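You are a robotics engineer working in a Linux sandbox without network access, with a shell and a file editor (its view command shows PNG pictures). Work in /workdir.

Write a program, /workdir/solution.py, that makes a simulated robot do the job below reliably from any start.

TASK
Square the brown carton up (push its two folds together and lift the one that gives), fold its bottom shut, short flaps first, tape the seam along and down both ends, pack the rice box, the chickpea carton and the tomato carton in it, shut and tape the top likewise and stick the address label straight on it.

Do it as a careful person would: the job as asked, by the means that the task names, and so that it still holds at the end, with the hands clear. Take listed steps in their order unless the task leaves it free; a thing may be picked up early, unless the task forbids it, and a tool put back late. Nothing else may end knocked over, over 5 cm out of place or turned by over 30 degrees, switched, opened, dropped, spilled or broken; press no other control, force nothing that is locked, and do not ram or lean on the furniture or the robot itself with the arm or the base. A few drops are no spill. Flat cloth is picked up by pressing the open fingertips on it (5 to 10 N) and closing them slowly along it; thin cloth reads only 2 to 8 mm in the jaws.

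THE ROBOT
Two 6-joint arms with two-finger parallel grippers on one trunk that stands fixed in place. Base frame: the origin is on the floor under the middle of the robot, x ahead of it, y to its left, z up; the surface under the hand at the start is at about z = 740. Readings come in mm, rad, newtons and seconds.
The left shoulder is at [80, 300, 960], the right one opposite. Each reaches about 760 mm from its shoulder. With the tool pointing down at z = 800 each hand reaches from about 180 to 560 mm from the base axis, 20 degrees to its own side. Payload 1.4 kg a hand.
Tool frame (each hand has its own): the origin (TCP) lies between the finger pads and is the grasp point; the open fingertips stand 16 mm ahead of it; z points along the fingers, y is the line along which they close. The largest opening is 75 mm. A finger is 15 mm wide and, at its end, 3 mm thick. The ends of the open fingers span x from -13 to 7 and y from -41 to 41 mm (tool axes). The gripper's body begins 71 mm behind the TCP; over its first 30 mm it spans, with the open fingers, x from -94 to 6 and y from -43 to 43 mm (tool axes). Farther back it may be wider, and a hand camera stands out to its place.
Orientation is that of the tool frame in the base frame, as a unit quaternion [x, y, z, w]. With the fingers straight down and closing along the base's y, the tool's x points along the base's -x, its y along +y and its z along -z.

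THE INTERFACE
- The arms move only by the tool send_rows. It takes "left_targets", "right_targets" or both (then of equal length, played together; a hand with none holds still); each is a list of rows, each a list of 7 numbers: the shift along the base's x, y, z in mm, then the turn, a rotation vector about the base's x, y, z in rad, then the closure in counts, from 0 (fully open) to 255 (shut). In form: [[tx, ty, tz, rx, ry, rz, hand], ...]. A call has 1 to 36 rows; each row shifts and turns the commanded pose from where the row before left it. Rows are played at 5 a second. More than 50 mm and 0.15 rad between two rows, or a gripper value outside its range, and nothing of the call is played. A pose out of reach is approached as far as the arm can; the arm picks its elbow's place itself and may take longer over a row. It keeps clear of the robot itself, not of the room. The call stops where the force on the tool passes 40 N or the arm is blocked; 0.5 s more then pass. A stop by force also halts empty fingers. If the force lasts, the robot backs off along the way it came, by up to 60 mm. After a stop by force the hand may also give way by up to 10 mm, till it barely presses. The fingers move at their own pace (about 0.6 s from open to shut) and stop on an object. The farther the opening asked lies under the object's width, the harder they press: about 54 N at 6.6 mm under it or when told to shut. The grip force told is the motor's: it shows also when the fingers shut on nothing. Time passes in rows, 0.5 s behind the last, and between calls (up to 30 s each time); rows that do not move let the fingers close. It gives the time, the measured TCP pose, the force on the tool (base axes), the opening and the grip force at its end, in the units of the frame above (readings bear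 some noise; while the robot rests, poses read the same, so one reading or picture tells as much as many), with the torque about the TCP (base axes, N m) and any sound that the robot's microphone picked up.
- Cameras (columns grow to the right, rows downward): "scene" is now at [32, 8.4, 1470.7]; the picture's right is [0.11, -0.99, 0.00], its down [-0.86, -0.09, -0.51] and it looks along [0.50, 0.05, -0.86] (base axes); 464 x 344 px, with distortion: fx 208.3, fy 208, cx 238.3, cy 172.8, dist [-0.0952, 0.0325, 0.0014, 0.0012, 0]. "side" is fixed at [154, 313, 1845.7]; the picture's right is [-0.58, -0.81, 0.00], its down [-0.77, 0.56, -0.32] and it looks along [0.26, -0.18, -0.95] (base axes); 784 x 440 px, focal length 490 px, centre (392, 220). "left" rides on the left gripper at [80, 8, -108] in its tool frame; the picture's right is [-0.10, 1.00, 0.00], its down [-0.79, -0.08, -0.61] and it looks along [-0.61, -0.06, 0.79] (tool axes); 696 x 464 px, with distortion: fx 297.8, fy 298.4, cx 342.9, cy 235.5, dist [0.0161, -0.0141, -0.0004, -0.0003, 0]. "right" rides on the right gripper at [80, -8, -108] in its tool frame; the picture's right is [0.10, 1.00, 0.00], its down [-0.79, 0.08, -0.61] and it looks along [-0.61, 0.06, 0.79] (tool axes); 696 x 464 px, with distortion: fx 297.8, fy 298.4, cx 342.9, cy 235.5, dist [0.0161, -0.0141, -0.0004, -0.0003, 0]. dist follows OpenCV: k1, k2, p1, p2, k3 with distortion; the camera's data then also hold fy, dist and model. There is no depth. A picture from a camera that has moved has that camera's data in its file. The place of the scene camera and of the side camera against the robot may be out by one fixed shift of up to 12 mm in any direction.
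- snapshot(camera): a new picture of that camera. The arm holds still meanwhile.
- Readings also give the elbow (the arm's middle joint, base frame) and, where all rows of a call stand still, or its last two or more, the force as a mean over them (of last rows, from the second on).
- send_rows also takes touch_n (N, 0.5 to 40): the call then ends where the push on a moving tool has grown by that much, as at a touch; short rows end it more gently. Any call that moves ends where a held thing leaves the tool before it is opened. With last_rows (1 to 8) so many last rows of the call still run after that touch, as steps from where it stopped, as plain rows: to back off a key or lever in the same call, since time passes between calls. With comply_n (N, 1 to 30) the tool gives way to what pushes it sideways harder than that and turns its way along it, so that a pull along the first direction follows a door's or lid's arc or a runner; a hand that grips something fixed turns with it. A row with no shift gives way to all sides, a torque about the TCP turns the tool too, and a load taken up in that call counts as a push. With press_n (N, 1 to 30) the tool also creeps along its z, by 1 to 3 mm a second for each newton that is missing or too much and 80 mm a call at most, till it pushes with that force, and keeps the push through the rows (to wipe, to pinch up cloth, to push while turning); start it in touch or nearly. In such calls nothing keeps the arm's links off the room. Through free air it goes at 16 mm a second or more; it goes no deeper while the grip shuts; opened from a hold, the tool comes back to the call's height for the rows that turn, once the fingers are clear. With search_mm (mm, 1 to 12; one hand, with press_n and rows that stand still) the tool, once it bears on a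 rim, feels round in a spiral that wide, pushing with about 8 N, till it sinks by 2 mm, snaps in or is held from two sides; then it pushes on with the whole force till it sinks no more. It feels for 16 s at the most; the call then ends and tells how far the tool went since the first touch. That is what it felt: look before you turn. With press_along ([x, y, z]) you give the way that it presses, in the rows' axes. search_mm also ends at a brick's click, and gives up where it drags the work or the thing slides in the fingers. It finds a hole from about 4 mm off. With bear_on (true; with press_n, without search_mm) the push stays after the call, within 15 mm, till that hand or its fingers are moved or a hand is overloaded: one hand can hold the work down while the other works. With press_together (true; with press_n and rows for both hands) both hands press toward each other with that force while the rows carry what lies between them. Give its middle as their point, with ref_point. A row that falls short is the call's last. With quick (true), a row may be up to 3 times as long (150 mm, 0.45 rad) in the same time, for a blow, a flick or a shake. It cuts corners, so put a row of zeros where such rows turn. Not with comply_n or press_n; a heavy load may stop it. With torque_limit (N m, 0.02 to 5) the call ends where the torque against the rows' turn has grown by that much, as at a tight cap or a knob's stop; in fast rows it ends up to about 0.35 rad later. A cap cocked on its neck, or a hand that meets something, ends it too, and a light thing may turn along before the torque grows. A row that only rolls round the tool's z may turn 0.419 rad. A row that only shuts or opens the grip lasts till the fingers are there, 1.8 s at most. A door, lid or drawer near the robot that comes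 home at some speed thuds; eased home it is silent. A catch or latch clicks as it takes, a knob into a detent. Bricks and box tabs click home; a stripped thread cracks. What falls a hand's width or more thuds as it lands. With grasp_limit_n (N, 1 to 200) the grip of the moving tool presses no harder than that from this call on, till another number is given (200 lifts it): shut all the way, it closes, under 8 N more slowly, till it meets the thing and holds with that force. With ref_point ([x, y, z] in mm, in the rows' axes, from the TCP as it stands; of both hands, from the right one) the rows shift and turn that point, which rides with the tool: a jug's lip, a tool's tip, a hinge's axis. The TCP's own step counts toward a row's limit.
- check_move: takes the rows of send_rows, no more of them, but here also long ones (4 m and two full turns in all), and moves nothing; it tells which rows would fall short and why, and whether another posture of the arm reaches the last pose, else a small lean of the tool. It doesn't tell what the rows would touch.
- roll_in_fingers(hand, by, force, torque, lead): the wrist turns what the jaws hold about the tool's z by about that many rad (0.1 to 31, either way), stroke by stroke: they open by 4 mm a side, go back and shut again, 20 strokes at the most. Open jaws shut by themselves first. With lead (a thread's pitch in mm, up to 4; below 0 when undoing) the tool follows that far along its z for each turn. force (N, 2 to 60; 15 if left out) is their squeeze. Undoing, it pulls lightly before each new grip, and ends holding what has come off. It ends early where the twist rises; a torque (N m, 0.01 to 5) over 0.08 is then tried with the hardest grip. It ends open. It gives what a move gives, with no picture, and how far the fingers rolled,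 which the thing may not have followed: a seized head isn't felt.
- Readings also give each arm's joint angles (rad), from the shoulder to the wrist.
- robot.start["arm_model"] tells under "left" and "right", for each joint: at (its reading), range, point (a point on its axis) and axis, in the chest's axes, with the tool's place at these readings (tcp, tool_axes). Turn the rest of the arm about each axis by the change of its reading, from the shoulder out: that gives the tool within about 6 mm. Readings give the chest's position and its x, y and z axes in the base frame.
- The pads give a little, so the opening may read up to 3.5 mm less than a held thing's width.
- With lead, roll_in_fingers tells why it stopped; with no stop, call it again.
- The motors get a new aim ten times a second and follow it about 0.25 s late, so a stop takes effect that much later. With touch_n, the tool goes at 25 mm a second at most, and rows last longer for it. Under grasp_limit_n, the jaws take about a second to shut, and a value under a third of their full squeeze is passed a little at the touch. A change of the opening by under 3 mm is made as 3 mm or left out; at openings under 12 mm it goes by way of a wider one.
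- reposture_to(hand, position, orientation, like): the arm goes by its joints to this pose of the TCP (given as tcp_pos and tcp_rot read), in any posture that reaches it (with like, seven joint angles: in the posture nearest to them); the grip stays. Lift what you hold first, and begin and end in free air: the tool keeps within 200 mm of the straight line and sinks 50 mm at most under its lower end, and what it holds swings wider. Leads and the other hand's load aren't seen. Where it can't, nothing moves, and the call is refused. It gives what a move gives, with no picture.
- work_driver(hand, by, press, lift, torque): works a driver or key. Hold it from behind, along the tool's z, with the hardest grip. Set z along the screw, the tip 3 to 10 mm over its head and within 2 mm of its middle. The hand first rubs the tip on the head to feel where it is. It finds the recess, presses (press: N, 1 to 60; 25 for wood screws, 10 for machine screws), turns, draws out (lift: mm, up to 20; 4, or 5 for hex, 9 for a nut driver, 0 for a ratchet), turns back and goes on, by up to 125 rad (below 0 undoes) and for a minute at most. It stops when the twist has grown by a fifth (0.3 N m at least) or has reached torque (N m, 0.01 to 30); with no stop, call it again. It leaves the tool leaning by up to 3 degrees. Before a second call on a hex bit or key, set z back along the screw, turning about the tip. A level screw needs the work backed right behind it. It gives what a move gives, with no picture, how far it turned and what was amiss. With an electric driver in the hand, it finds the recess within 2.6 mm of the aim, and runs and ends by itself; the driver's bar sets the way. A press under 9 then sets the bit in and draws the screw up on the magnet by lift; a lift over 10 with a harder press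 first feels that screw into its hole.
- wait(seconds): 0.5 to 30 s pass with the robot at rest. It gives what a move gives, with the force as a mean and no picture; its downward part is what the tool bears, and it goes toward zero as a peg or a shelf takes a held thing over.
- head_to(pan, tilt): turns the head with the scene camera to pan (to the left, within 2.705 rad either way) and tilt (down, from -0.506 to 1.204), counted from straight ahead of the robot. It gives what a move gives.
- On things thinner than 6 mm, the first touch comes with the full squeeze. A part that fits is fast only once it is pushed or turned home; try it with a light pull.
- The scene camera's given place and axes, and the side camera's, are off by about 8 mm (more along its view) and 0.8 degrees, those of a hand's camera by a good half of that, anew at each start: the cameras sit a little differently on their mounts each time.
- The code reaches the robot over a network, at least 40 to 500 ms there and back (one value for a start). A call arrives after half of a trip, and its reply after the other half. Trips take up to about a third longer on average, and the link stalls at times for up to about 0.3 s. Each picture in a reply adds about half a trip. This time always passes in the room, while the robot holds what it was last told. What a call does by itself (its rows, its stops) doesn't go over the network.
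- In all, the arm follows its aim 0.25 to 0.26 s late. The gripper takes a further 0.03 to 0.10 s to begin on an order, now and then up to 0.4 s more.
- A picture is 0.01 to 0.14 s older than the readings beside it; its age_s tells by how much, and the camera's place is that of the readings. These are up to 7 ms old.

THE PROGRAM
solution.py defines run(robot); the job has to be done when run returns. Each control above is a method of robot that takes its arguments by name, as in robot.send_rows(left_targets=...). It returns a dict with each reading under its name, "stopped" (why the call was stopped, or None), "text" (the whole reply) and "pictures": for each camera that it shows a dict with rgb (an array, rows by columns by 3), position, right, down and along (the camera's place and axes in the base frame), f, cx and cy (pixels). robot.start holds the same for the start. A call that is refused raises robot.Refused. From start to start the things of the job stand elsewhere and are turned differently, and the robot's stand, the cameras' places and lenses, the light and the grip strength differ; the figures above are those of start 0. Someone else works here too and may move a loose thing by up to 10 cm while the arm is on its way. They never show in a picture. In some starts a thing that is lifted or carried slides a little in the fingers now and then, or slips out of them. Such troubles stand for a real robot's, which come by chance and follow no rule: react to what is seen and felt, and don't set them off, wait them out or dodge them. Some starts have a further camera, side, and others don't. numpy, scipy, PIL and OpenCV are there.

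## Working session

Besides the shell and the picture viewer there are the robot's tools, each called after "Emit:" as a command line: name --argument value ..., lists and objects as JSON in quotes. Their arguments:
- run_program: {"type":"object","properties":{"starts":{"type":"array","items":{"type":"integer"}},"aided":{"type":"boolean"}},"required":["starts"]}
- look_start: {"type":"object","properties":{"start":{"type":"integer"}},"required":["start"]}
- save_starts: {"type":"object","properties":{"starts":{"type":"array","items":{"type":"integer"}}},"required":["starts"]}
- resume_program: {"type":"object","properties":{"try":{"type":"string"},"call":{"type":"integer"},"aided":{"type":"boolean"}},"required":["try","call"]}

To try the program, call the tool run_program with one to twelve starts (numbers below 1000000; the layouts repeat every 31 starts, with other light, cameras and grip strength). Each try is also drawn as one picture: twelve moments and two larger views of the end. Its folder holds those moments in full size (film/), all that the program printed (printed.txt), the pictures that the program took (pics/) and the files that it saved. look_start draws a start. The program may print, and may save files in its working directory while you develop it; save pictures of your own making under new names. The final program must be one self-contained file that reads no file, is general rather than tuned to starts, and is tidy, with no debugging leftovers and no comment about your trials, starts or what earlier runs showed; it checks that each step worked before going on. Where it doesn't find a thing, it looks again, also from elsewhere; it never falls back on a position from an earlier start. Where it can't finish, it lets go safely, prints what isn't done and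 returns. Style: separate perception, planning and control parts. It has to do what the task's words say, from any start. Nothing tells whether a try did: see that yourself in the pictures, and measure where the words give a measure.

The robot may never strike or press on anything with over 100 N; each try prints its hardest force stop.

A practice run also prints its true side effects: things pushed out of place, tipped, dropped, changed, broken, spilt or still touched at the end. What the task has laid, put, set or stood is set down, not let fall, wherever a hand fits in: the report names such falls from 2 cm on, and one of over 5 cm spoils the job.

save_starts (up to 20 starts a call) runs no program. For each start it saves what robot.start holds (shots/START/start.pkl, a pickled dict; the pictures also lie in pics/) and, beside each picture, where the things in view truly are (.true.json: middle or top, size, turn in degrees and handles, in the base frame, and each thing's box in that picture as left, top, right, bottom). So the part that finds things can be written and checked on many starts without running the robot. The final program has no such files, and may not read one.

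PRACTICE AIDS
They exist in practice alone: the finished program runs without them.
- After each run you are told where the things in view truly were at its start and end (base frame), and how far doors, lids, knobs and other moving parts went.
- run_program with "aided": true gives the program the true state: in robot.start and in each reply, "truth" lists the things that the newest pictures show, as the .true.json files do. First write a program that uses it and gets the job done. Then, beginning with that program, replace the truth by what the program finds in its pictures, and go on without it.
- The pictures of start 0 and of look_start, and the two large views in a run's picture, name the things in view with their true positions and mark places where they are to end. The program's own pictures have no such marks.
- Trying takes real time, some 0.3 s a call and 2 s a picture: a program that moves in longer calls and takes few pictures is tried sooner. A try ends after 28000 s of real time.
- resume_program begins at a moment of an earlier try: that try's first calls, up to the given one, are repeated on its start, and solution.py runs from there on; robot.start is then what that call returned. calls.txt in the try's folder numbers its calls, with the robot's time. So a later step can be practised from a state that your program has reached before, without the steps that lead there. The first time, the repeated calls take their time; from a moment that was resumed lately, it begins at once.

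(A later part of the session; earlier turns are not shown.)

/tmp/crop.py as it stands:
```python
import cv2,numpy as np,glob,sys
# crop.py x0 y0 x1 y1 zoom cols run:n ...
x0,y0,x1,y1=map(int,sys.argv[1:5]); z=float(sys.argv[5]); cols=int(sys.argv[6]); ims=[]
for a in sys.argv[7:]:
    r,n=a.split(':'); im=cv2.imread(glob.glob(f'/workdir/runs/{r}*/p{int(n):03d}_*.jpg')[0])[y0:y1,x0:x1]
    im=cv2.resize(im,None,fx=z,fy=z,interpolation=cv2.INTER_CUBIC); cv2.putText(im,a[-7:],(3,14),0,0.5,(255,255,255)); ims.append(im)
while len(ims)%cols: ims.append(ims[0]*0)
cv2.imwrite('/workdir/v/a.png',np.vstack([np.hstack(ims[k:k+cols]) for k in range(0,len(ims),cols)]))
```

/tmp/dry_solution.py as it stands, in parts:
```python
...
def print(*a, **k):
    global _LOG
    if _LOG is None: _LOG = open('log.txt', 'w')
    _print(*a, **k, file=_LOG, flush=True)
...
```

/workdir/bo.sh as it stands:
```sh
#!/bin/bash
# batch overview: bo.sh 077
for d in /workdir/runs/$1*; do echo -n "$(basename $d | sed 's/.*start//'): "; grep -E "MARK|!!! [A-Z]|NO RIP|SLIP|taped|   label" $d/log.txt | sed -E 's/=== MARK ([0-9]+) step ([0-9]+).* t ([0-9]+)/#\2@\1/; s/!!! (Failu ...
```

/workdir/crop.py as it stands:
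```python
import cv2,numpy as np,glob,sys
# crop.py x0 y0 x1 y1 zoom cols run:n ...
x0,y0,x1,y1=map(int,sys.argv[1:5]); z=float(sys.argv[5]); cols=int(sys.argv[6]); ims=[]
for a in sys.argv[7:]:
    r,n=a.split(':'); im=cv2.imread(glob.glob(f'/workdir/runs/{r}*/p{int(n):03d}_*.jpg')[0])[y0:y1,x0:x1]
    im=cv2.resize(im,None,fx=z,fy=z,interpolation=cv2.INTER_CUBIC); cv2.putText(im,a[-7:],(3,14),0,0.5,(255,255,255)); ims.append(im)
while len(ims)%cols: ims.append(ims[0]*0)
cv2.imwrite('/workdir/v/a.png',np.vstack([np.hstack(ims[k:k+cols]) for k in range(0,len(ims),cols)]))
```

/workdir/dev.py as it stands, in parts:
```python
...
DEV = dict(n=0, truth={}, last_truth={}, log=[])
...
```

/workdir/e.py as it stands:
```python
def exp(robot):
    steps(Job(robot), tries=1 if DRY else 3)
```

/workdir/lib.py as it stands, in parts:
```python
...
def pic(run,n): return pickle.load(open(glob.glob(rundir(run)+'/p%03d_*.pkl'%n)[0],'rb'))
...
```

View /workdir/v/a.png

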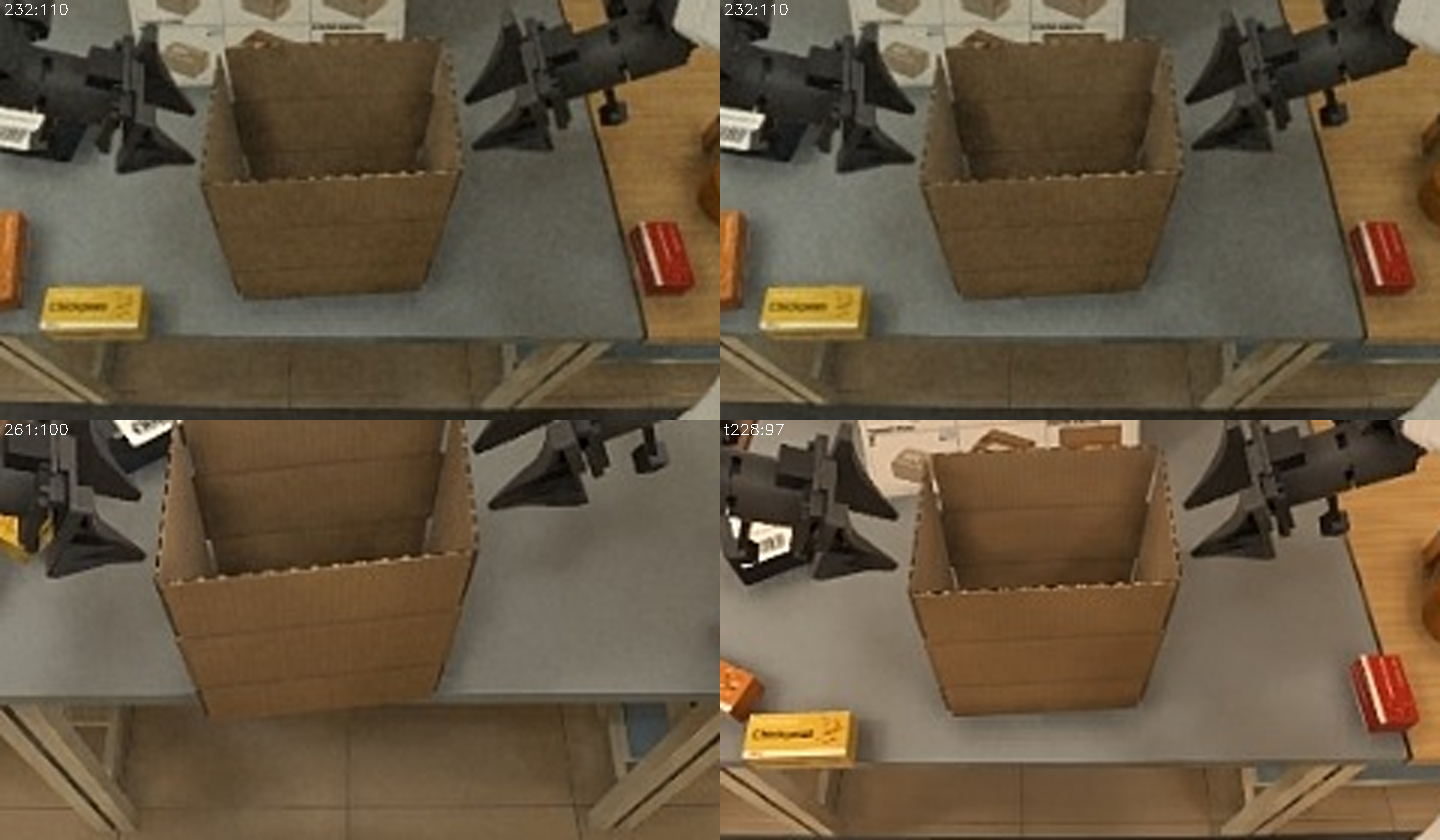

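```bash
cd /workdir && python3 crop.py 220 60 380 200 2.6 3 088_start233:439 088_start233:446 088_start233:461; grep -A1 -E "^(446|461|462) " runs/088_start233/log.txt | cut -c1-200; python3 - <<'E'
exec(open('/workdir/ev.py').read())
for n in (439,446): print({k[13:]:t['now'] for k,t in pic('088_start233',n)['truth'].items() if 'now' in t})
E
```

```text
446 picture scene
     ROLLER seen [-143.2   33.3    8.9] 0.08 true None carton off [ 6.1 -3.5] 3.1
--
461 picture scene
   C=0 tip 270 [ 458.7 -105.9] 97.0  (50.0, 50.0) (4229 0.76 0.87)  
462 picture scene
   saw tape [ 548 -554   33] [0.65, 0.69] 
{'right wall': 87.7, 'right top flap': 88.9, 'right bottom flap': 89.7, 'front top flap': 51.5, 'back top flap': 51.0, 'front bottom flap': 90.0, 'back wall': 92.3, 'back bottom flap': 90.0}
{'left top flap': 97.9, 'front top flap': 90.3, 'back top flap': 90.3, 'left wall': 87.7, 'left bottom flap': 92.8, 'front bottom flap': 90.0, 'back wall': 92.3, 'right top flap': 90.0, 'back bottom flap': 90.0, 'right bottom flap': 89.7}
```

View /workdir/v/a.png

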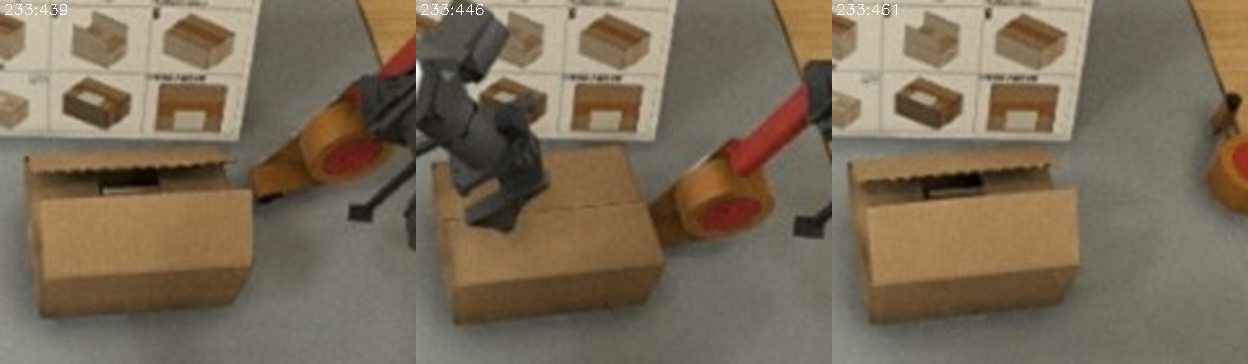

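```bash
cd /workdir && cat mk.sh dryall.sh; cat > mk.sh <<'E'
#!/bin/bash
# dev build without extra pictures
cd /workdir; cat src/*.py | grep -v -E '(peek\(\)|H\.picture\("[a-z]+"\))  # DEV' > solution.py; cat dev.py e.py >> solution.py
E
cat > clean.sh <<'E'
#!/bin/bash
cd /workdir; cat src/*.py | grep -v '# DEV' > ${1:-solution.py}; python3 -m py_compile ${1:-solution.py}
E
chmod +x clean.sh mk.sh; ./mk.sh; ./dryall.sh 0 13 2>&1 | tail -5
```

```text
#!/bin/bash
cd /workdir; cat src/*.py dev.py e.py > solution.py; python3 -m py_compile solution.py
#!/bin/bash
cd /workdir; cat src/*.py dev.py e.py > /tmp/dry_solution.py
one(){ OMP_NUM_THREADS=1 OPENBLAS_NUM_THREADS=1 python3 dry.py $1 > /tmp/dryout_$1.txt 2>&1; }
export -f one
echo ${@:-$(seq 0 30)} | tr ' ' '\n' | xargs -P2 -I{} bash -c 'one {}'
for i in ${@:-$(seq 0 30)}; do python3 - $i <<'P'
import sys,re
t=open('/tmp/dryout_%s.txt'%sys.argv[1]).read()
low=[f'{a}{b}' for a,b in re.findall(r'plan (\w+) (-?[\d.]+)',t) if float(b)<0.4]
last=re.findall(r'step (\d+)',t)
print(sys.argv[1],'step',last[-1:] ,re.findall(r'edge (\d+)',t),re.findall(r'workplace (\[.*?\])',t),'moves',t.count('Moving'),low,re.findall(r'!!! (\w+\(.*\))\n',t)[:1] or (t[-200:] if '!!!' in t or 'Error' in t else ''),[l[:70] for l in t.split('\n') if re.match(r'\d+ \{',l) and not re.match(r"\d+ \{'(left|right) table': \(-[0-9],",l) and 'REACH\': ((0.0' not in l and '((-0.01), 1,' not in l and '((-0.02), 1,' not in l])
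P
done
0 step ['16'] ['235'] ['[380. -25.  90.]'] moves 1 []  []
13 step ['16'] ['378'] ['[472. -25.  90.]'] moves 1 ['Parking0.39', 'Parking0.39']  []
```

Emit:
run_program --starts '[310,312,313,314,315,316,318,319,328,331,332,333]' --aided true

```text
start 310: the program ran to its end; ended at 554 s after 238 calls; force stops 0; side effects: kit gun is still touched; picture: runs/093_start310/film.png
truly, at the start (base frame, mm): brown carton middle [349.0, 141.0, 742.0], turned -77.0 degrees; rice box middle [352.0, 550.0, 760.0], turned -122.0 degrees; brown carton inside top [306.0, 131.0, 828.0], turned -77.0 degrees; chickpea carton middle [375.0, 377.0, 761.0], turned -141.0 degrees; tomato carton middle [418.0, -387.0, 759.0], turned 99.0 degrees; address label middle [545.0, 368.0, 815.0], turned -123.0 degrees; brown carton back bottom flap middle [295.0, -46.0, 752.0], turned to 0.0 degrees (shut 90.0, open 0.0); brown carton back wall middle [386.0, -25.0, 752.0], turned to 178.0 degrees (shut 90.0, open 0.0); brown carton front bottom flap middle [258.0, 120.0, 742.0], turned to 0.0 degrees (shut 90.0, open 0.0); brown carton left bottom flap middle [254.0, 155.0, 749.0], turned to 0.0 degrees (shut 90.0, open 0.0); brown carton left wall middle [342.0, 175.0, 749.0], turned to 2.0 degrees (shut 90.0, open 0.0); brown carton back top flap middle [478.0, -5.0, 752.0], turned to 0.0 degrees (shut 90.0, open 0.0); brown carton front top flap middle [441.0, 161.0, 742.0], turned to 0.0 degrees (shut 90.0, open 0.0); brown carton left top flap middle [429.0, 194.0, 749.0], turned to 0.0 degrees (shut 90.0, open 0.0); red tape gun middle [491.0, -219.0, 769.0], turned 7.0 degrees; label feeder middle [566.0, 353.0, 777.0], turned -123.0 degrees
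truly, at the end (base frame, mm): brown carton middle [373.0, -137.0, 876.0], turned -79.0 degrees; rice box middle [352.0, 550.0, 760.0], turned -122.0 degrees; brown carton inside top [458.0, -120.0, 921.0], turned -79.0 degrees; chickpea carton middle [338.0, 400.0, 761.0], turned -151.0 degrees; tomato carton middle [397.0, -513.0, 759.0], turned 109.0 degrees; address label middle [545.0, 368.0, 815.0], turned -123.0 degrees; red tape gun middle [409.0, 199.0, 1044.0], turned -82.0 degrees; brown carton left wall middle [434.0, -3.0, 876.0], turned to 87.9 degrees (shut 90.0, open 0.0); brown carton left bottom flap middle [441.0, -46.0, 921.0], turned to 92.4 degrees (shut 90.0, open 0.0); label feeder middle [566.0, 353.0, 777.0], turned -123.0 degrees; brown carton left top flap middle [434.0, -3.0, 787.0], turned to 0.0 degrees (shut 90.0, open 0.0); brown carton front bottom flap middle [415.0, -128.0, 927.0], turned to 90.2 degrees (shut 90.0, open 0.0); brown carton back bottom flap middle [502.0, -117.0, 927.0], turned to 90.4 degrees (shut 90.0, open 0.0); brown carton back wall middle [544.0, -109.0, 876.0], turned to 92.1 degrees (shut 90.0, open 0.0); brown carton back top flap middle [543.0, -109.0, 783.0], turned to 1.0 degrees (shut 90.0, open 0.0); brown carton front top flap middle [373.0, -137.0, 783.0], turned to 1.0 degrees (shut 90.0, open 0.0)
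truly, parts that move: brown carton back bottom flap turns from 90 (shut) to 0 (open) degrees: 0 at the start, -1.5 to 90.4 on the way, 90.4 at the end; brown carton back wall turns from 90 (shut) to 0 (open) degrees: 178 at the start, 45 to 178 on the way, 92.1 at the end; brown carton front bottom flap turns from 90 (shut) to 0 (open) degrees: 0 at the start, -2.2 to 90.4 on the way, 90.2 at the end; brown carton left bottom flap turns from 90 (shut) to 0 (open) degrees: 0 at the start, 0 to 172 on the way, 92.4 at the end; brown carton left wall turns from 90 (shut) to 0 (open) degrees: 2 at the start, 2 to 135 on the way, 87.9 at the end; brown carton back top flap turns from 90 (shut) to 0 (open) degrees: 0 at the start, -0.6 to 3.7 on the way, 1 at the end; brown carton front top flap turns from 90 (shut) to 0 (open) degrees: 0 at the start, -0.1 to 3 on the way, 1 at the end; brown carton left top flap turns from 90 (shut) to 0 (open) degrees: 0 at the start, 0 to 0 on the way, 0 at the end

start 312: the program ran to its end; ended at 1280 s after 608 calls; force stops 0; side effects: none; picture: runs/093_start312/film.png
truly, at the start (base frame, mm): brown carton middle [475.0, 154.0, 742.0], turned -92.0 degrees; rice box middle [379.0, 538.0, 760.0], turned -77.0 degrees; brown carton inside top [431.0, 155.0, 828.0], turned -92.0 degrees; chickpea carton middle [364.0, 338.0, 761.0], turned -162.0 degrees; tomato carton middle [433.0, -401.0, 759.0], turned -43.0 degrees; address label middle [528.0, 469.0, 815.0], turned -87.0 degrees; brown carton back bottom flap middle [374.0, -12.0, 752.0], turned to 0.0 degrees (shut 90.0, open 0.0); brown carton back wall middle [468.0, -16.0, 752.0], turned to 178.0 degrees (shut 90.0, open 0.0); brown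 carton front bottom flap middle [381.0, 158.0, 742.0], turned to 0.0 degrees (shut 90.0, open 0.0); brown carton left bottom flap middle [387.0, 192.0, 749.0], turned to 0.0 degrees (shut 90.0, open 0.0); brown carton left wall middle [477.0, 189.0, 749.0], turned to 2.0 degrees (shut 90.0, open 0.0); red tape gun middle [466.0, -206.0, 769.0], turned 2.0 degrees; brown carton back top flap middle [562.0, -20.0, 752.0], turned to 0.0 degrees (shut 90.0, open 0.0); brown carton front top flap middle [569.0, 150.0, 742.0], turned to 0.0 degrees (shut 90.0, open 0.0); label feeder middle [554.0, 471.0, 777.0], turned -87.0 degrees; brown carton left top flap middle [567.0, 185.0, 749.0], turned to 0.0 degrees (shut 90.0, open 0.0)
truly, at the end (base frame, mm): rice box middle [498.0, -7.0, 767.0], turned 87.0 degrees; chickpea carton middle [423.0, 2.0, 768.0], turned 89.0 degrees; tomato carton middle [462.0, -22.0, 807.0], turned 88.0 degrees; address label middle [432.0, 25.0, 845.0], turned -178.0 degrees
truly, parts that move: brown carton back bottom flap turns from 90 (shut) to 0 (open) degrees: 0 at the start, -1.4 to 90.5 on the way, 90 at the end; brown carton back wall turns from 90 (shut) to 0 (open) degrees: 178 at the start, 45 to 178 on the way, 92.2 at the end; brown carton front bottom flap turns from 90 (shut) to 0 (open) degrees: 0 at the start, 0 to 90.4 on the way, 90 at the end; brown carton left bottom flap turns from 90 (shut) to 0 (open) degrees: 0 at the start, 0 to 172 on the way, 89.7 at the end; brown carton left wall turns from 90 (shut) to 0 (open) degrees: 2 at the start, 2 to 135 on the way, 87.8 at the end; brown carton back top flap turns from 90 (shut) to 0 (open) degrees: 0 at the start, -0.1 to 90.3 on the way, 90.1 at the end;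 brown carton front top flap turns from 90 (shut) to 0 (open) degrees: 0 at the start, -3.6 to 90.3 on the way, 90.1 at the end; brown carton left top flap turns from 90 (shut) to 0 (open) degrees: 0 at the start, -107.4 to 172 on the way, 95.6 at the end

start 313: the program ran to its end; ended at 424 s after 170 calls; force stops 2, the hardest at 43 N; side effects: kit carton back bottom is still touched; kit carton right bottom is still touched; kit carton left bottom is still touched; picture: runs/093_start313/film.png
truly, at the start (base frame, mm): brown carton middle [481.0, 167.0, 742.0], turned -76.0 degrees; rice box middle [457.0, 514.0, 760.0], turned -101.0 degrees; brown carton inside top [438.0, 156.0, 828.0], turned -76.0 degrees; chickpea carton middle [455.0, 362.0, 761.0], turned 11.0 degrees; tomato carton middle [554.0, -406.0, 759.0], turned 161.0 degrees; address label middle [583.0, 406.0, 815.0], turned -94.0 degrees; brown carton back bottom flap middle [432.0, -21.0, 752.0], turned to 0.0 degrees (shut 90.0, open 0.0); brown carton right bottom flap middle [445.0, -54.0, 745.0], turned to -0.0 degrees (shut 90.0, open 0.0); brown carton front bottom flap middle [390.0, 144.0, 742.0], turned to 0.0 degrees (shut 90.0, open 0.0); brown carton left bottom flap middle [385.0, 179.0, 749.0], turned to 0.0 degrees (shut 90.0, open 0.0); brown carton back wall middle [523.0, 3.0, 752.0], turned to 178.0 degrees (shut 90.0, open 0.0); brown carton left wall middle [472.0, 201.0, 749.0], turned to 2.0 degrees (shut 90.0, open 0.0); brown carton left top flap middle [559.0, 224.0, 749.0], turned to 0.0 degrees (shut 90.0, open 0.0); red tape gun middle [514.0, -251.0, 769.0], turned 2.0 degrees; brown carton back top flap middle [614.0, 26.0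, 752.0], turned to 0.0 degrees (shut 90.0, open 0.0); label feeder middle [609.0, 404.0, 777.0], turned -94.0 degrees
truly, at the end (base frame, mm): brown carton middle [303.0, 18.0, 876.0], turned -55.0 degrees; rice box middle [457.0, 514.0, 760.0], turned -101.0 degrees; brown carton inside top [374.0, 68.0, 921.0], turned -55.0 degrees; chickpea carton middle [377.0, 357.0, 761.0], turned 43.0 degrees; tomato carton middle [381.0, -483.0, 759.0], turned 163.0 degrees; address label middle [583.0, 406.0, 815.0], turned -94.0 degrees; brown carton right bottom flap middle [461.0, -61.0, 956.0], turned to 40.5 degrees (shut 90.0, open 0.0); brown carton back bottom flap middle [492.0, 16.0, 964.0], turned to -29.1 degrees (shut 90.0, open 0.0); brown carton right wall middle [459.0, -89.0, 876.0], turned to 49.2 degrees (shut 90.0, open 0.0); brown carton back wall middle [475.0, 4.0, 876.0], turned to 130.8 degrees (shut 90.0, open 0.0); brown carton left bottom flap middle [318.0, 95.0, 963.0], turned to 21.0 degrees (shut 90.0, open 0.0); brown carton left wall middle [320.0, 110.0, 876.0], turned to 49.2 degrees (shut 90.0, open 0.0); brown carton front bottom flap middle [295.0, 12.0, 969.0], turned to -12.9 degrees (shut 90.0, open 0.0); brown carton back top flap middle [471.0, 1.0, 782.0], turned to 6.5 degrees (shut 90.0, open 0.0); brown carton left top flap middle [320.0, 110.0, 786.0], turned to -0.1 degrees (shut 90.0, open 0.0); brown carton front top flap middle [299.0, 15.0, 782.0], turned to -6.7 degrees (shut 90.0, open 0.0)
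truly, parts that move: brown carton back bottom flap turns from 90 (shut) to 0 (open) degrees: 0 at the start, -29.4 to 0 on the way, -29.1 at the end; brown carton right bottom flap turns from 90 (shut) to 0 (open) degrees: -0 at the start, -0 to 40.5 on the way, 40.5 at the end; brown carton front bottom flap turns from 90 (shut) to 0 (open) degrees: 0 at the start, -13 to 0.1 on the way, -12.9 at the end; brown carton left bottom flap turns from 90 (shut) to 0 (open) degrees: 0 at the start, 0 to 21.1 on the way, 21 at the end; brown carton back wall turns from 90 (shut) to 0 (open) degrees: 178 at the start, 45 to 178 on the way, 130.8 at the end; brown carton left wall turns from 90 (shut) to 0 (open) degrees: 2 at the start, 2 to 135 on the way, 49.2 at the end; brown carton left top flap turns from 90 (shut) to 0 (open) degrees: 0 at the start, -0.1 to 0 on the way, -0.1 at the end; brown carton back top flap turns from 90 (shut) to 0 (open) degrees: 0 at the start, 0 to 6.6 on the way, 6.5 at the end

start 314: the program ran to its end; ended at 1205 s after 591 calls; force stops 0; side effects: none; picture: runs/093_start314/film.png
truly, at the start (base frame, mm): brown carton middle [465.0, 107.0, 742.0], turned -90.0 degrees; rice box middle [395.0, 490.0, 760.0], turned 48.0 degrees; brown carton inside top [420.0, 107.0, 828.0], turned -90.0 degrees; chickpea carton middle [453.0, 309.0, 761.0], turned -15.0 degrees; tomato carton middle [433.0, -404.0, 759.0], turned -91.0 degrees; address label middle [570.0, 358.0, 815.0], turned -90.0 degrees; brown carton back bottom flap middle [371.0, -62.0, 752.0], turned to 0.0 degrees (shut 90.0, open 0.0); brown carton right bottom flap middle [375.0, -98.0, 745.0], turned to -0.0 degrees (shut 90.0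, open 0.0); brown carton front bottom flap middle [371.0, 107.0, 742.0], turned to 0.0 degrees (shut 90.0, open 0.0); brown carton back wall middle [465.0, -62.0, 752.0], turned to 178.0 degrees (shut 90.0, open 0.0); brown carton left bottom flap middle [375.0, 143.0, 749.0], turned to 0.0 degrees (shut 90.0, open 0.0); brown carton left wall middle [465.0, 143.0, 749.0], turned to 2.0 degrees (shut 90.0, open 0.0); brown carton back top flap middle [559.0, -62.0, 752.0], turned to 0.0 degrees (shut 90.0, open 0.0); red tape gun middle [494.0, -277.0, 769.0], turned 0.0 degrees; brown carton front top flap middle [559.0, 107.0, 742.0], turned to 0.0 degrees (shut 90.0, open 0.0); brown carton left top flap middle [555.0, 143.0, 749.0], turned to 0.0 degrees (shut 90.0, open 0.0)
truly, at the end (base frame, mm): rice box middle [498.0, -92.0, 767.0], turned -95.0 degrees; brown carton inside top [454.0, -47.0, 748.0], turned -90.0 degrees; chickpea carton middle [422.0, -93.0, 768.0], turned 87.0 degrees; tomato carton middle [462.0, -99.0, 807.0], turned 93.0 degrees; address label middle [423.0, -57.0, 845.0], turned 179.0 degrees
truly, parts that move: brown carton back bottom flap turns from 90 (shut) to 0 (open) degrees: 0 at the start, -1.5 to 90.4 on the way, 90 at the end; brown carton right bottom flap turns from 90 (shut) to 0 (open) degrees: -0 at the start, -0 to 172 on the way, 89.7 at the end; brown carton front bottom flap turns from 90 (shut) to 0 (open) degrees: 0 at the start, -2.1 to 90.4 on the way, 90 at the end; brown carton back wall turns from 90 (shut) to 0 (open) degrees: 178 at the start, 45 to 178 on the way, 92.3 at the end; brown carton left bottom flap turns from 90 (shut) to 0 (open) degrees: 0 at the start, 0 to 172 on the way, 89.7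 at the end; brown carton left wall turns from 90 (shut) to 0 (open) degrees: 2 at the start, 2 to 135 on the way, 87.7 at the end; brown carton back top flap turns from 90 (shut) to 0 (open) degrees: 0 at the start, -0.6 to 90.3 on the way, 90.1 at the end; brown carton front top flap turns from 90 (shut) to 0 (open) degrees: 0 at the start, -1.3 to 90.3 on the way, 90.1 at the end

start 315: the program ran to its end; ended at 295 s after 129 calls; force stops 0; side effects: none; picture: runs/093_start315/film.png
truly, at the start (base frame, mm): brown carton middle [442.0, -9.0, 742.0], turned -84.0 degrees; rice box middle [426.0, 395.0, 760.0], turned -98.0 degrees; brown carton inside top [397.0, -14.0, 828.0], turned -84.0 degrees; chickpea carton middle [429.0, 188.0, 761.0], turned -163.0 degrees; tomato carton middle [405.0, -550.0, 759.0], turned 141.0 degrees; address label middle [659.0, 227.0, 815.0], turned -99.0 degrees; brown carton back bottom flap middle [367.0, -188.0, 752.0], turned to 0.0 degrees (shut 90.0, open 0.0); brown carton left bottom flap middle [348.0, 16.0, 749.0], turned to 0.0 degrees (shut 90.0, open 0.0); brown carton left wall middle [438.0, 26.0, 749.0], turned to 2.0 degrees (shut 90.0, open 0.0); brown carton front bottom flap middle [348.0, -19.0, 742.0], turned to 0.0 degrees (shut 90.0, open 0.0); brown carton back wall middle [460.0, -178.0, 752.0], turned to 178.0 degrees (shut 90.0, open 0.0); brown carton left top flap middle [527.0, 36.0, 749.0], turned to 0.0 degrees (shut 90.0, open 0.0); brown carton front top flap middle [535.0, 2.0, 742.0], turned to 0.0 degrees (shut 90.0, open 0.0); brown carton back top flap middle [553.0, -167.0, 752.0], turned to 0.0 degrees (shut 90.0, open 0.0); label feeder middle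 [684.0, 223.0, 777.0], turned -99.0 degrees; red tape gun middle [504.0, -390.0, 769.0], turned 12.0 degrees
truly, at the end (base frame, mm): brown carton middle [359.0, 28.0, 876.0], turned -27.0 degrees; rice box middle [426.0, 395.0, 760.0], turned -98.0 degrees; brown carton inside top [399.0, 105.0, 921.0], turned -27.0 degrees; chickpea carton middle [592.0, 378.0, 761.0], turned -167.0 degrees; tomato carton middle [337.0, -522.0, 759.0], turned 139.0 degrees; address label middle [659.0, 227.0, 815.0], turned -99.0 degrees; red tape gun middle [452.0, -622.0, 769.0], turned 33.0 degrees
truly, parts that move: brown carton back bottom flap turns from 90 (shut) to 0 (open) degrees: 0 at the start, -10.1 to 0 on the way, -1.5 at the end; brown carton left bottom flap turns from 90 (shut) to 0 (open) degrees: 0 at the start, 0 to 3.9 on the way, 1.4 at the end; brown carton left wall turns from 90 (shut) to 0 (open) degrees: 2 at the start, 2 to 135 on the way, 37.9 at the end; brown carton front bottom flap turns from 90 (shut) to 0 (open) degrees: 0 at the start, -3.9 to 0.5 on the way, -1 at the end; brown carton back wall turns from 90 (shut) to 0 (open) degrees: 178 at the start, 45 to 178 on the way, 142.1 at the end; brown carton left top flap turns from 90 (shut) to 0 (open) degrees: 0 at the start, 0 to 3.8 on the way, 0.6 at the end; brown carton front top flap turns from 90 (shut) to 0 (open) degrees: 0 at the start, -9.9 to 0.7 on the way, -0.1 at the end; brown carton back top flap turns from 90 (shut) to 0 (open) degrees: 0 at the start, -15.8 to 0.1 on the way, -1.2 at the end

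start 316: the program ran to its end; ended at 1352 s after 573 calls; force stops 0; side effects: none; picture: runs/093_start316/film.png
truly, at the start (base frame, mm): brown carton middle [447.0, 113.0, 742.0], turned -77.0 degrees; rice box middle [458.0, 475.0, 760.0], turned -9.0 degrees; brown carton inside top [404.0, 104.0, 828.0], turned -77.0 degrees; chickpea carton middle [458.0, 344.0, 761.0], turned 64.0 degrees; tomato carton middle [505.0, -454.0, 759.0], turned 26.0 degrees; address label middle [680.0, 339.0, 815.0], turned -105.0 degrees; brown carton back bottom flap middle [393.0, -73.0, 752.0], turned to 0.0 degrees (shut 90.0, open 0.0); brown carton front bottom flap middle [356.0, 93.0, 742.0], turned to 0.0 degrees (shut 90.0, open 0.0); brown carton left bottom flap middle [352.0, 128.0, 749.0], turned to 0.0 degrees (shut 90.0, open 0.0); brown carton back wall middle [484.0, -52.0, 752.0], turned to 178.0 degrees (shut 90.0, open 0.0); brown carton left wall middle [440.0, 148.0, 749.0], turned to 2.0 degrees (shut 90.0, open 0.0); brown carton left top flap middle [527.0, 167.0, 749.0], turned to 0.0 degrees (shut 90.0, open 0.0); brown carton back top flap middle [576.0, -32.0, 752.0], turned to 0.0 degrees (shut 90.0, open 0.0); brown carton front top flap middle [539.0, 134.0, 742.0], turned to 0.0 degrees (shut 90.0, open 0.0)
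truly, at the end (base frame, mm): rice box middle [502.0, -141.0, 767.0], turned -84.0 degrees; chickpea carton middle [421.0, -149.0, 768.0], turned -81.0 degrees; tomato carton middle [470.0, -164.0, 807.0], turned 93.0 degrees; address label middle [428.0, -116.0, 845.0], turned -175.0 degrees
truly, parts that move: brown carton back bottom flap turns from 90 (shut) to 0 (open) degrees: 0 at the start, -3.5 to 90.5 on the way, 90 at the end; brown carton front bottom flap turns from 90 (shut) to 0 (open) degrees: 0 at the start, 0 to 90.4 on the way, 90 at the end; brown carton left bottom flap turns from 90 (shut) to 0 (open) degrees: 0 at the start, 0 to 172 on the way, 90.7 at the end; brown carton back wall turns from 90 (shut) to 0 (open) degrees: 178 at the start, 45 to 178 on the way, 92.2 at the end; brown carton left wall turns from 90 (shut) to 0 (open) degrees: 2 at the start, 2 to 135 on the way, 87.8 at the end; brown carton left top flap turns from 90 (shut) to 0 (open) degrees: 0 at the start, -107.8 to 172 on the way, 96.5 at the end; brown carton back top flap turns from 90 (shut) to 0 (open) degrees: 0 at the start, -0.3 to 90.3 on the way, 90.2 at the end; brown carton front top flap turns from 90 (shut) to 0 (open) degrees: 0 at the start, -4.6 to 90.3 on the way, 90.2 at the end

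start 318: the program ran to its end; ended at 237 s after 112 calls; force stops 0; side effects: none; picture: runs/093_start318/film.png
truly, at the start (base frame, mm): brown carton middle [524.0, 119.0, 742.0], turned -90.0 degrees; rice box middle [455.0, 478.0, 760.0], turned 22.0 degrees; brown carton inside top [479.0, 119.0, 828.0], turned -90.0 degrees; chickpea carton middle [489.0, 337.0, 761.0], turned -74.0 degrees; tomato carton middle [451.0, -393.0, 759.0], turned 164.0 degrees; address label middle [649.0, 341.0, 815.0], turned -67.0 degrees; brown carton back bottom flap middle [431.0, -52.0, 752.0], turned to 0.0 degrees (shut 90.0, open 0.0); brown carton left bottom flap middle [433.0, 153.0, 749.0], turned to 0.0 degrees (shut 90.0, open 0.0); brown carton right bottom flap middle [435.0, -87.0, 745.0], turned to -0.0 degrees (shut 90.0, open 0.0); brown carton front bottom flap middle [430.0, 118.0, 742.0], turned to 0.0 degrees (shut 90.0, open 0.0); brown carton left wall middle [523.0, 154.0, 749.0], turned to 2.0 degrees (shut 90.0, open 0.0); brown carton back wall middle [525.0, -51.0, 752.0], turned to 178.0 degrees (shut 90.0, open 0.0); brown carton left top flap middle [613.0, 155.0, 749.0], turned to 0.0 degrees (shut 90.0, open 0.0); brown carton front top flap middle [618.0, 120.0, 742.0], turned to 0.0 degrees (shut 90.0, open 0.0); brown carton back top flap middle [619.0, -50.0, 752.0], turned to 0.0 degrees (shut 90.0, open 0.0); red tape gun middle [552.0, -242.0, 769.0], turned -4.0 degrees
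truly, at the end (base frame, mm): brown carton middle [360.0, -11.0, 876.0], turned -18.0 degrees; rice box middle [455.0, 478.0, 760.0], turned 22.0 degrees; brown carton inside top [387.0, 71.0, 921.0], turned -18.0 degrees; chickpea carton middle [356.0, 579.0, 761.0], turned -77.0 degrees; tomato carton middle [376.0, -473.0, 759.0], turned 166.0 degrees; address label middle [649.0, 341.0, 815.0], turned -67.0 degrees; red tape gun middle [454.0, -614.0, 769.0], turned 30.0 degrees
truly, parts that move: brown carton back bottom flap turns from 90 (shut) to 0 (open) degrees: 0 at the start, -4.9 to 0.3 on the way, 0.3 at the end; brown carton left bottom flap turns from 90 (shut) to 0 (open) degrees: 0 at the start, 0 to 3.3 on the way, 0.7 at the end; brown carton right bottom flap turns from 90 (shut) to 0 (open) degrees: -0 at the start, -0 to 2.9 on the way, 0.8 at the end; brown carton front bottom flap turns from 90 (shut) to 0 (open) degrees: 0 at the start, -2.5 to 0.5 on the way, 0.5 at the end; brown carton left wall turns from 90 (shut) to 0 (open) degrees: 2 at the start, 2 to 135 on the way, 37.8 at the end; brown carton back wall turns from 90 (shut) to 0 (open) degrees: 178 at the start, 45 to 178 on the way, 142.2 at the end; brown carton left top flap turns from 90 (shut) to 0 (open) degrees: 0 at the start, 0 to 0 on the way, 0 at the end; brown carton front top flap turns from 90 (shut) to 0 (open) degrees: 0 at the start, -9.2 to 0.2 on the way, -0.8 at the end

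start 319: the program ran to its end; ended at 901 s after 391 calls; force stops 0; side effects: kit tomatoes was dropped, not set down; tomato carton was let fall 9 cm into its place; picture: runs/093_start319/film.png
truly, at the start (base frame, mm): brown carton middle [501.0, 55.0, 742.0], turned -85.0 degrees; rice box middle [412.0, 443.0, 760.0], turned -109.0 degrees; brown carton inside top [456.0, 51.0, 828.0], turned -85.0 degrees; chickpea carton middle [510.0, 291.0, 761.0], turned -141.0 degrees; tomato carton middle [519.0, -503.0, 759.0], turned -177.0 degrees; address label middle [689.0, 317.0, 815.0], turned -101.0 degrees; brown carton back bottom flap middle [423.0, -123.0, 752.0], turned to 0.0 degrees (shut 90.0, open 0.0); brown carton front bottom flap middle [407.0, 46.0, 742.0], turned to 0.0 degrees (shut 90.0, open 0.0); brown carton right bottom flap middle [430.0, -158.0, 745.0], turned to -0.0 degrees (shut 90.0, open 0.0); brown carton left bottom flap middle [408.0, 82.0, 749.0], turned to 0.0 degrees (shut 90.0, open 0.0); brown carton back wall middle [516.0, -115.0, 752.0], turned to 178.0 degrees (shut 90.0, open 0.0); brown carton left wall middle [498.0, 90.0, 749.0], turned to 2.0 degrees (shut 90.0, open 0.0); brown carton back top flap middle [609.0, -106.0, 752.0], turned to 0.0 degrees (shut 90.0, open 0.0); brown carton front top flap middle [594.0, 63.0, 742.0], turned to 0.0 degrees (shut 90.0, open 0.0); brown carton left top flap middle [587.0, 98.0, 749.0], turned to 0.0 degrees (shut 90.0, open 0.0)
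truly, at the end (base frame, mm): brown carton middle [509.0, 5.0, 792.0], turned -93.0 degrees; rice box middle [462.0, -23.0, 767.0], turned 88.0 degrees; brown carton inside top [422.0, 9.0, 748.0], turned -93.0 degrees; chickpea carton middle [386.0, -23.0, 768.0], turned 93.0 degrees; tomato carton middle [496.0, -336.0, 787.0], turned 51.0 degrees; address label middle [689.0, 317.0, 815.0], turned -101.0 degrees; red tape gun middle [470.0, -652.0, 769.0], turned 1.0 degrees
truly, parts that move: brown carton back bottom flap turns from 90 (shut) to 0 (open) degrees: 0 at the start, -2.5 to 90.5 on the way, 90.1 at the end; brown carton front bottom flap turns from 90 (shut) to 0 (open) degrees: 0 at the start, -1.4 to 90.4 on the way, 90.2 at the end; brown carton right bottom flap turns from 90 (shut) to 0 (open) degrees: -0 at the start, -0 to 172 on the way, 89.9 at the end; brown carton left bottom flap turns from 90 (shut) to 0 (open) degrees: 0 at the start, 0 to 172 on the way, 89.9 at the end; brown carton back wall turns from 90 (shut) to 0 (open) degrees: 178 at the start, 45 to 178 on the way, 92.2 at the end; brown carton left wall turns from 90 (shut) to 0 (open) degrees: 2 at the start, 2 to 135 on the way, 87.8 at the end; brown carton back top flap turns from 90 (shut) to 0 (open) degrees: 0 at the start, 0 to 8.4 on the way, 1 at the end; brown carton front top flap turns from 90 (shut) to 0 (open) degrees: 0 at the start, -4.4 to 2.2 on the way, -1.5 at the end

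start 328: the program ran to its end; ended at 1189 s after 590 calls; force stops 0; side effects: none; picture: runs/093_start328/film.png
truly, at the start (base frame, mm): brown carton middle [407.0, -79.0, 742.0], turned -65.0 degrees; rice box middle [382.0, 315.0, 760.0], turned 99.0 degrees; brown carton inside top [366.0, -98.0, 828.0], turned -65.0 degrees; chickpea carton middle [462.0, 138.0, 761.0], turned 8.0 degrees; tomato carton middle [414.0, -560.0, 759.0], turned 146.0 degrees; address label middle [504.0, 272.0, 815.0], turned -89.0 degrees; brown carton back bottom flap middle [394.0, -272.0, 752.0], turned to 0.0 degrees (shut 90.0, open 0.0); brown carton back wall middle [479.0, -232.0, 752.0], turned to 178.0 degrees (shut 90.0, open 0.0); brown carton front bottom flap middle [322.0, -119.0, 742.0], turned to 0.0 degrees (shut 90.0, open 0.0); brown carton left bottom flap middle [310.0, -85.0, 749.0], turned to 0.0 degrees (shut 90.0, open 0.0); brown carton left wall middle [392.0, -47.0, 749.0], turned to 2.0 degrees (shut 90.0, open 0.0); brown carton back top flap middle [564.0, -192.0, 752.0], turned to 0.0 degrees (shut 90.0, open 0.0); brown carton front top flap middle [492.0, -39.0, 742.0], turned to 0.0 degrees (shut 90.0, open 0.0); brown carton left top flap middle [473.0, -9.0, 749.0], turned to 0.0 degrees (shut 90.0, open 0.0); red tape gun middle [503.0, -429.0, 769.0], turned 1.0 degrees; label feeder middle [530.0, 273.0, 777.0], turned -89.0 degrees
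truly, at the end (base frame, mm): rice box middle [500.0, -150.0, 767.0], turned -86.0 degrees; brown carton inside top [455.0, -110.0, 748.0], turned -85.0 degrees; chickpea carton middle [421.0, -153.0, 768.0], turned -86.0 degrees; tomato carton middle [464.0, -158.0, 807.0], turned -85.0 degrees; address label middle [424.0, -117.0, 845.0], turned -174.0 degrees
truly, parts that move: brown carton back bottom flap turns from 90 (shut) to 0 (open) degrees: 0 at the start, -0.3 to 90.4 on the way, 90 at the end; brown carton back wall turns from 90 (shut) to 0 (open) degrees: 178 at the start, 45 to 178 on the way, 92.2 at the end; brown carton front bottom flap turns from 90 (shut) to 0 (open) degrees: 0 at the start, 0 to 90.4 on the way, 90 at the end; brown carton left bottom flap turns from 90 (shut) to 0 (open) degrees: 0 at the start, 0 to 172 on the way, 89.7 at the end; brown carton left wall turns from 90 (shut) to 0 (open) degrees: 2 at the start, 2 to 135 on the way, 87.8 at the end; brown carton back top flap turns from 90 (shut) to 0 (open) degrees: 0 at the start, -4.9 to 90.3 on the way, 90.1 at the end; brown carton front top flap turns from 90 (shut) to 0 (open) degrees: 0 at the start, -2.8 to 90.3 on the way, 90.2 at the end; brown carton left top flap turns from 90 (shut) to 0 (open) degrees: 0 at the start, -102.4 to 172 on the way, 94.8 at the end

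start 331: the program ran to its end; ended at 11 s after 8 calls; force stops 0; side effects: none; picture: runs/093_start331/film.png
truly, at the start (base frame, mm): brown carton middle [475.0, 42.0, 742.0], turned -95.0 degrees; rice box middle [429.0, 337.0, 760.0], turned 175.0 degrees; brown carton inside top [431.0, 46.0, 828.0], turned -95.0 degrees; chickpea carton middle [481.0, 252.0, 761.0], turned 6.0 degrees; tomato carton middle [356.0, -520.0, 759.0], turned 80.0 degrees; address label middle [635.0, 267.0, 815.0], turned -123.0 degrees; brown carton back bottom flap middle [367.0, -119.0, 752.0], turned to 0.0 degrees (shut 90.0, open 0.0); brown carton back wall middle [461.0, -127.0, 752.0], turned to 178.0 degrees (shut 90.0, open 0.0); brown carton front bottom flap middle [382.0, 50.0, 742.0], turned to 0.0 degrees (shut 90.0, open 0.0); brown carton left bottom flap middle [389.0, 85.0, 749.0], turned to 0.0 degrees (shut 90.0, open 0.0); brown carton back top flap middle [554.0, -135.0, 752.0], turned to 0.0 degrees (shut 90.0, open 0.0); brown carton left wall middle [479.0, 77.0, 749.0], turned to 2.0 degrees (shut 90.0, open 0.0); red tape gun middle [471.0, -345.0, 769.0], turned -13.0 degrees; brown carton front top flap middle [569.0, 34.0, 742.0], turned to 0.0 degrees (shut 90.0, open 0.0); brown carton left top flap middle [568.0, 70.0, 749.0], turned to 0.0 degrees (shut 90.0, open 0.0)
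truly, at the end (base frame, mm): brown carton middle [475.0, 42.0, 742.0], turned -95.0 degrees; rice box middle [429.0, 337.0, 760.0], turned 175.0 degrees; brown carton inside top [431.0, 46.0, 828.0], turned -95.0 degrees; chickpea carton middle [481.0, 252.0, 761.0], turned 6.0 degrees; tomato carton middle [356.0, -520.0, 759.0], turned 80.0 degrees; address label middle [635.0, 267.0, 815.0], turned -123.0 degrees
truly, parts that move: brown carton back bottom flap turns from 90 (shut) to 0 (open) degrees: 0 at the start, 0 to 0 on the way, 0 at the end; brown carton back wall turns from 90 (shut) to 0 (open) degrees: 178 at the start, 178 to 178 on the way, 178 at the end; brown carton front bottom flap turns from 90 (shut) to 0 (open) degrees: 0 at the start, 0 to 0 on the way, 0 at the end; brown carton left bottom flap turns from 90 (shut) to 0 (open) degrees: 0 at the start, 0 to 0 on the way, 0 at the end; brown carton back top flap turns from 90 (shut) to 0 (open) degrees: 0 at the start, 0 to 0 on the way, 0 at the end; brown carton left wall turns from 90 (shut) to 0 (open) degrees: 2 at the start, 2 to 2 on the way, 2 at the end; brown carton front top flap turns from 90 (shut) to 0 (open) degrees: 0 at the start, 0 to 0 on the way, 0 at the end; brown carton left top flap turns from 90 (shut) to 0 (open) degrees: 0 at the start, 0 to 0 on the way, 0 at the end

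start 332: the program ran to its end; ended at 545 s after 238 calls; force stops 0; side effects: none; picture: runs/093_start332/film.png
truly, at the start (base frame, mm): brown carton middle [506.0, 90.0, 742.0], turned -83.0 degrees; rice box middle [521.0, 387.0, 760.0], turned -166.0 degrees; brown carton inside top [462.0, 85.0, 828.0], turned -83.0 degrees; chickpea carton middle [478.0, 285.0, 761.0], turned 11.0 degrees; tomato carton middle [485.0, -436.0, 759.0], turned -102.0 degrees; address label middle [674.0, 339.0, 815.0], turned -94.0 degrees; brown carton back bottom flap middle [433.0, -90.0, 752.0], turned to 0.0 degrees (shut 90.0, open 0.0); brown carton front bottom flap middle [413.0, 79.0, 742.0], turned to 0.0 degrees (shut 90.0, open 0.0); brown carton left bottom flap middle [413.0, 114.0, 749.0], turned to 0.0 degrees (shut 90.0, open 0.0); brown carton right bottom flap middle [441.0, -124.0, 745.0], turned to -0.0 degrees (shut 90.0, open 0.0); brown carton back wall middle [526.0, -79.0, 752.0], turned to 178.0 degrees (shut 90.0, open 0.0); brown carton left wall middle [502.0, 125.0, 749.0], turned to 2.0 degrees (shut 90.0, open 0.0); brown carton back top flap middle [619.0, -67.0, 752.0], turned to 0.0 degrees (shut 90.0, open 0.0); red tape gun middle [517.0, -261.0, 769.0], turned -14.0 degrees; brown carton front top flap middle [599.0, 101.0, 742.0], turned to 0.0 degrees (shut 90.0, open 0.0); brown carton left top flap middle [591.0, 136.0, 749.0], turned to 0.0 degrees (shut 90.0, open 0.0)
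truly, at the end (base frame, mm): brown carton middle [367.0, -134.0, 876.0], turned -83.0 degrees; rice box middle [540.0, 422.0, 760.0], turned -180.0 degrees; brown carton inside top [453.0, -123.0, 921.0], turned -83.0 degrees; chickpea carton middle [356.0, 400.0, 761.0], turned 31.0 degrees; tomato carton middle [357.0, -476.0, 759.0], turned -100.0 degrees; address label middle [674.0, 339.0, 815.0], turned -94.0 degrees; red tape gun middle [479.0, -579.0, 789.0], turned 85.0 degrees
truly, parts that move: brown carton back bottom flap turns from 90 (shut) to 0 (open) degrees: 0 at the start, 0 to 90.4 on the way, 51.4 at the end; brown carton front bottom flap turns from 90 (shut) to 0 (open) degrees: 0 at the start, -0.7 to 90.3 on the way, 53.4 at the end; brown carton left bottom flap turns from 90 (shut) to 0 (open) degrees: 0 at the start, 0 to 172 on the way, 93.1 at the end; brown carton right bottom flap turns from 90 (shut) to 0 (open) degrees: -0 at the start, -0 to 172 on the way, 95.2 at the end; brown carton back wall turns from 90 (shut) to 0 (open) degrees: 178 at the start, 45 to 178 on the way, 91.9 at the end; brown carton left wall turns from 90 (shut) to 0 (open) degrees: 2 at the start, 2 to 135 on the way, 88.1 at the end; brown carton back top flap turns from 90 (shut) to 0 (open) degrees: 0 at the start, -0.2 to 3.2 on the way, 1.6 at the end; brown carton front top flap turns from 90 (shut) to 0 (open) degrees: 0 at the start, -0.7 to 5.1 on the way, 0.6 at the end

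start 333: the program ran to its end; ended at 1314 s after 547 calls; force stops 0; side effects: none; picture: runs/093_start333/film.png
truly, at the start (base frame, mm): brown carton middle [438.0, 2.0, 742.0], turned -90.0 degrees; rice box middle [480.0, 380.0, 760.0], turned -14.0 degrees; brown carton inside top [394.0, 2.0, 828.0], turned -90.0 degrees; chickpea carton middle [414.0, 197.0, 761.0], turned -1.0 degrees; tomato carton middle [440.0, -492.0, 759.0], turned -17.0 degrees; address label middle [639.0, 257.0, 815.0], turned -129.0 degrees; brown carton back bottom flap middle [345.0, -168.0, 752.0], turned to 0.0 degrees (shut 90.0, open 0.0); brown carton left bottom flap middle [348.0, 37.0, 749.0], turned to 0.0 degrees (shut 90.0, open 0.0); brown carton front bottom flap middle [344.0, 2.0, 742.0], turned to 0.0 degrees (shut 90.0, open 0.0); brown carton left wall middle [438.0, 37.0, 749.0], turned to 2.0 degrees (shut 90.0, open 0.0); brown carton back wall middle [438.0, -168.0, 752.0], turned to 178.0 degrees (shut 90.0, open 0.0); brown carton left top flap middle [528.0, 37.0, 749.0], turned to 0.0 degrees (shut 90.0, open 0.0); brown carton front top flap middle [532.0, 2.0, 742.0], turned to 0.0 degrees (shut 90.0, open 0.0); brown carton back top flap middle [532.0, -168.0, 752.0], turned to 0.0 degrees (shut 90.0, open 0.0); label feeder middle [659.0, 241.0, 777.0], turned -129.0 degrees
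truly, at the end (base frame, mm): rice box middle [508.0, -157.0, 767.0], turned -84.0 degrees; brown carton inside top [457.0, -111.0, 748.0], turned -84.0 degrees; chickpea carton middle [425.0, -166.0, 768.0], turned -84.0 degrees; tomato carton middle [468.0, -154.0, 807.0], turned 96.0 degrees; address label middle [424.0, -123.0, 845.0], turned -174.0 degrees
truly, parts that move: brown carton back bottom flap turns from 90 (shut) to 0 (open) degrees: 0 at the start, 0 to 90.4 on the way, 90 at the end; brown carton left bottom flap turns from 90 (shut) to 0 (open) degrees: 0 at the start, 0 to 172 on the way, 89.7 at the end; brown carton front bottom flap turns from 90 (shut) to 0 (open) degrees: 0 at the start, -1.8 to 90.4 on the way, 90 at the end; brown carton left wall turns from 90 (shut) to 0 (open) degrees: 2 at the start, 2 to 135 on the way, 87.7 at the end; brown carton back wall turns from 90 (shut) to 0 (open) degrees: 178 at the start, 45 to 178 on the way, 92.3 at the end; brown carton left top flap turns from 90 (shut) to 0 (open) degrees: 0 at the start, -99.2 to 171.5 on the way, 94.3 at the end; brown carton front top flap turns from 90 (shut) to 0 (open) degrees: 0 at the start, -1.2 to 90.3 on the way, 89.6 at the end; brown carton back top flap turns from 90 (shut) to 0 (open) degrees: 0 at the start, -1.1 to 90.3 on the way, 90 at the end
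```

```bash
cd /workdir && ./bo.sh 093
```

```text
310: #6@170  NO RIP ('the tape does not run') 
312: #6@166  taped 1.0 #10@308 ('the carton is no longer where it was') ('the carton is no longer where it was') #13@448  taped 1.0 #14@531  label [-114.8 114.3 60. ] -0.98  label [ -4.9 -26.6 2.8] 0.85 #16@608 
313: #4@103 ('a short flap did not go down')  SLIP ('the carton has left the hands')  SLIP ('the carton has left the hands') ('a short flap did not go down') 
314: #6@171  taped 1.0 #9@308 ('the left hand lost what it held') #13@424  taped 1.0 #14@513  label [-93.5 103. 80. ] -0.98  label [ -7.7 -32. -1.3] 0.91 #16@591 
315: #4@100 ('a short flap did not go down') ('the carton is not to be seen') ('the carton is not to be seen') 
316: #6@182  taped 1.0 #13@418  taped 1.0 #14@507  label [-101. 104.4 50. ] -0.99  label [ -5. -30.7 0.6] 0.89 #16@573 
318: #4@100 ('a short flap did not go down') ('no way found for standing') ('no way found for standing') 
319: #6@153  taped 1.0 #11@339 ('the right hand lost what it held') ('the tomato carton is not in the fingers as it should be') 
328: #6@186  taped 1.0 #13@446  taped 1.0 #14@527  label [-77.6 73.7 -10. ] -0.98  label [ -1.2 -32.7 0.4] 0.85 #16@590 
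331: #1@6 ('no way found for parking') ('no way found for parking') ('no way found for parking') 
332: #1@6 ('the left hand lost what it held') #6@183 ('the right hand lost what it held') ('the tape gun is not to be seen') ('the tape gun is not to be seen') ('the tape gun is not to be seen') 
333: #6@172  taped 1.0 #13@396  taped 1.0 #14@482  label [-117. 99.5 60. ] -0.99  label [ -5.9 -33.9 -0.2] 0.88 #16@547 
```

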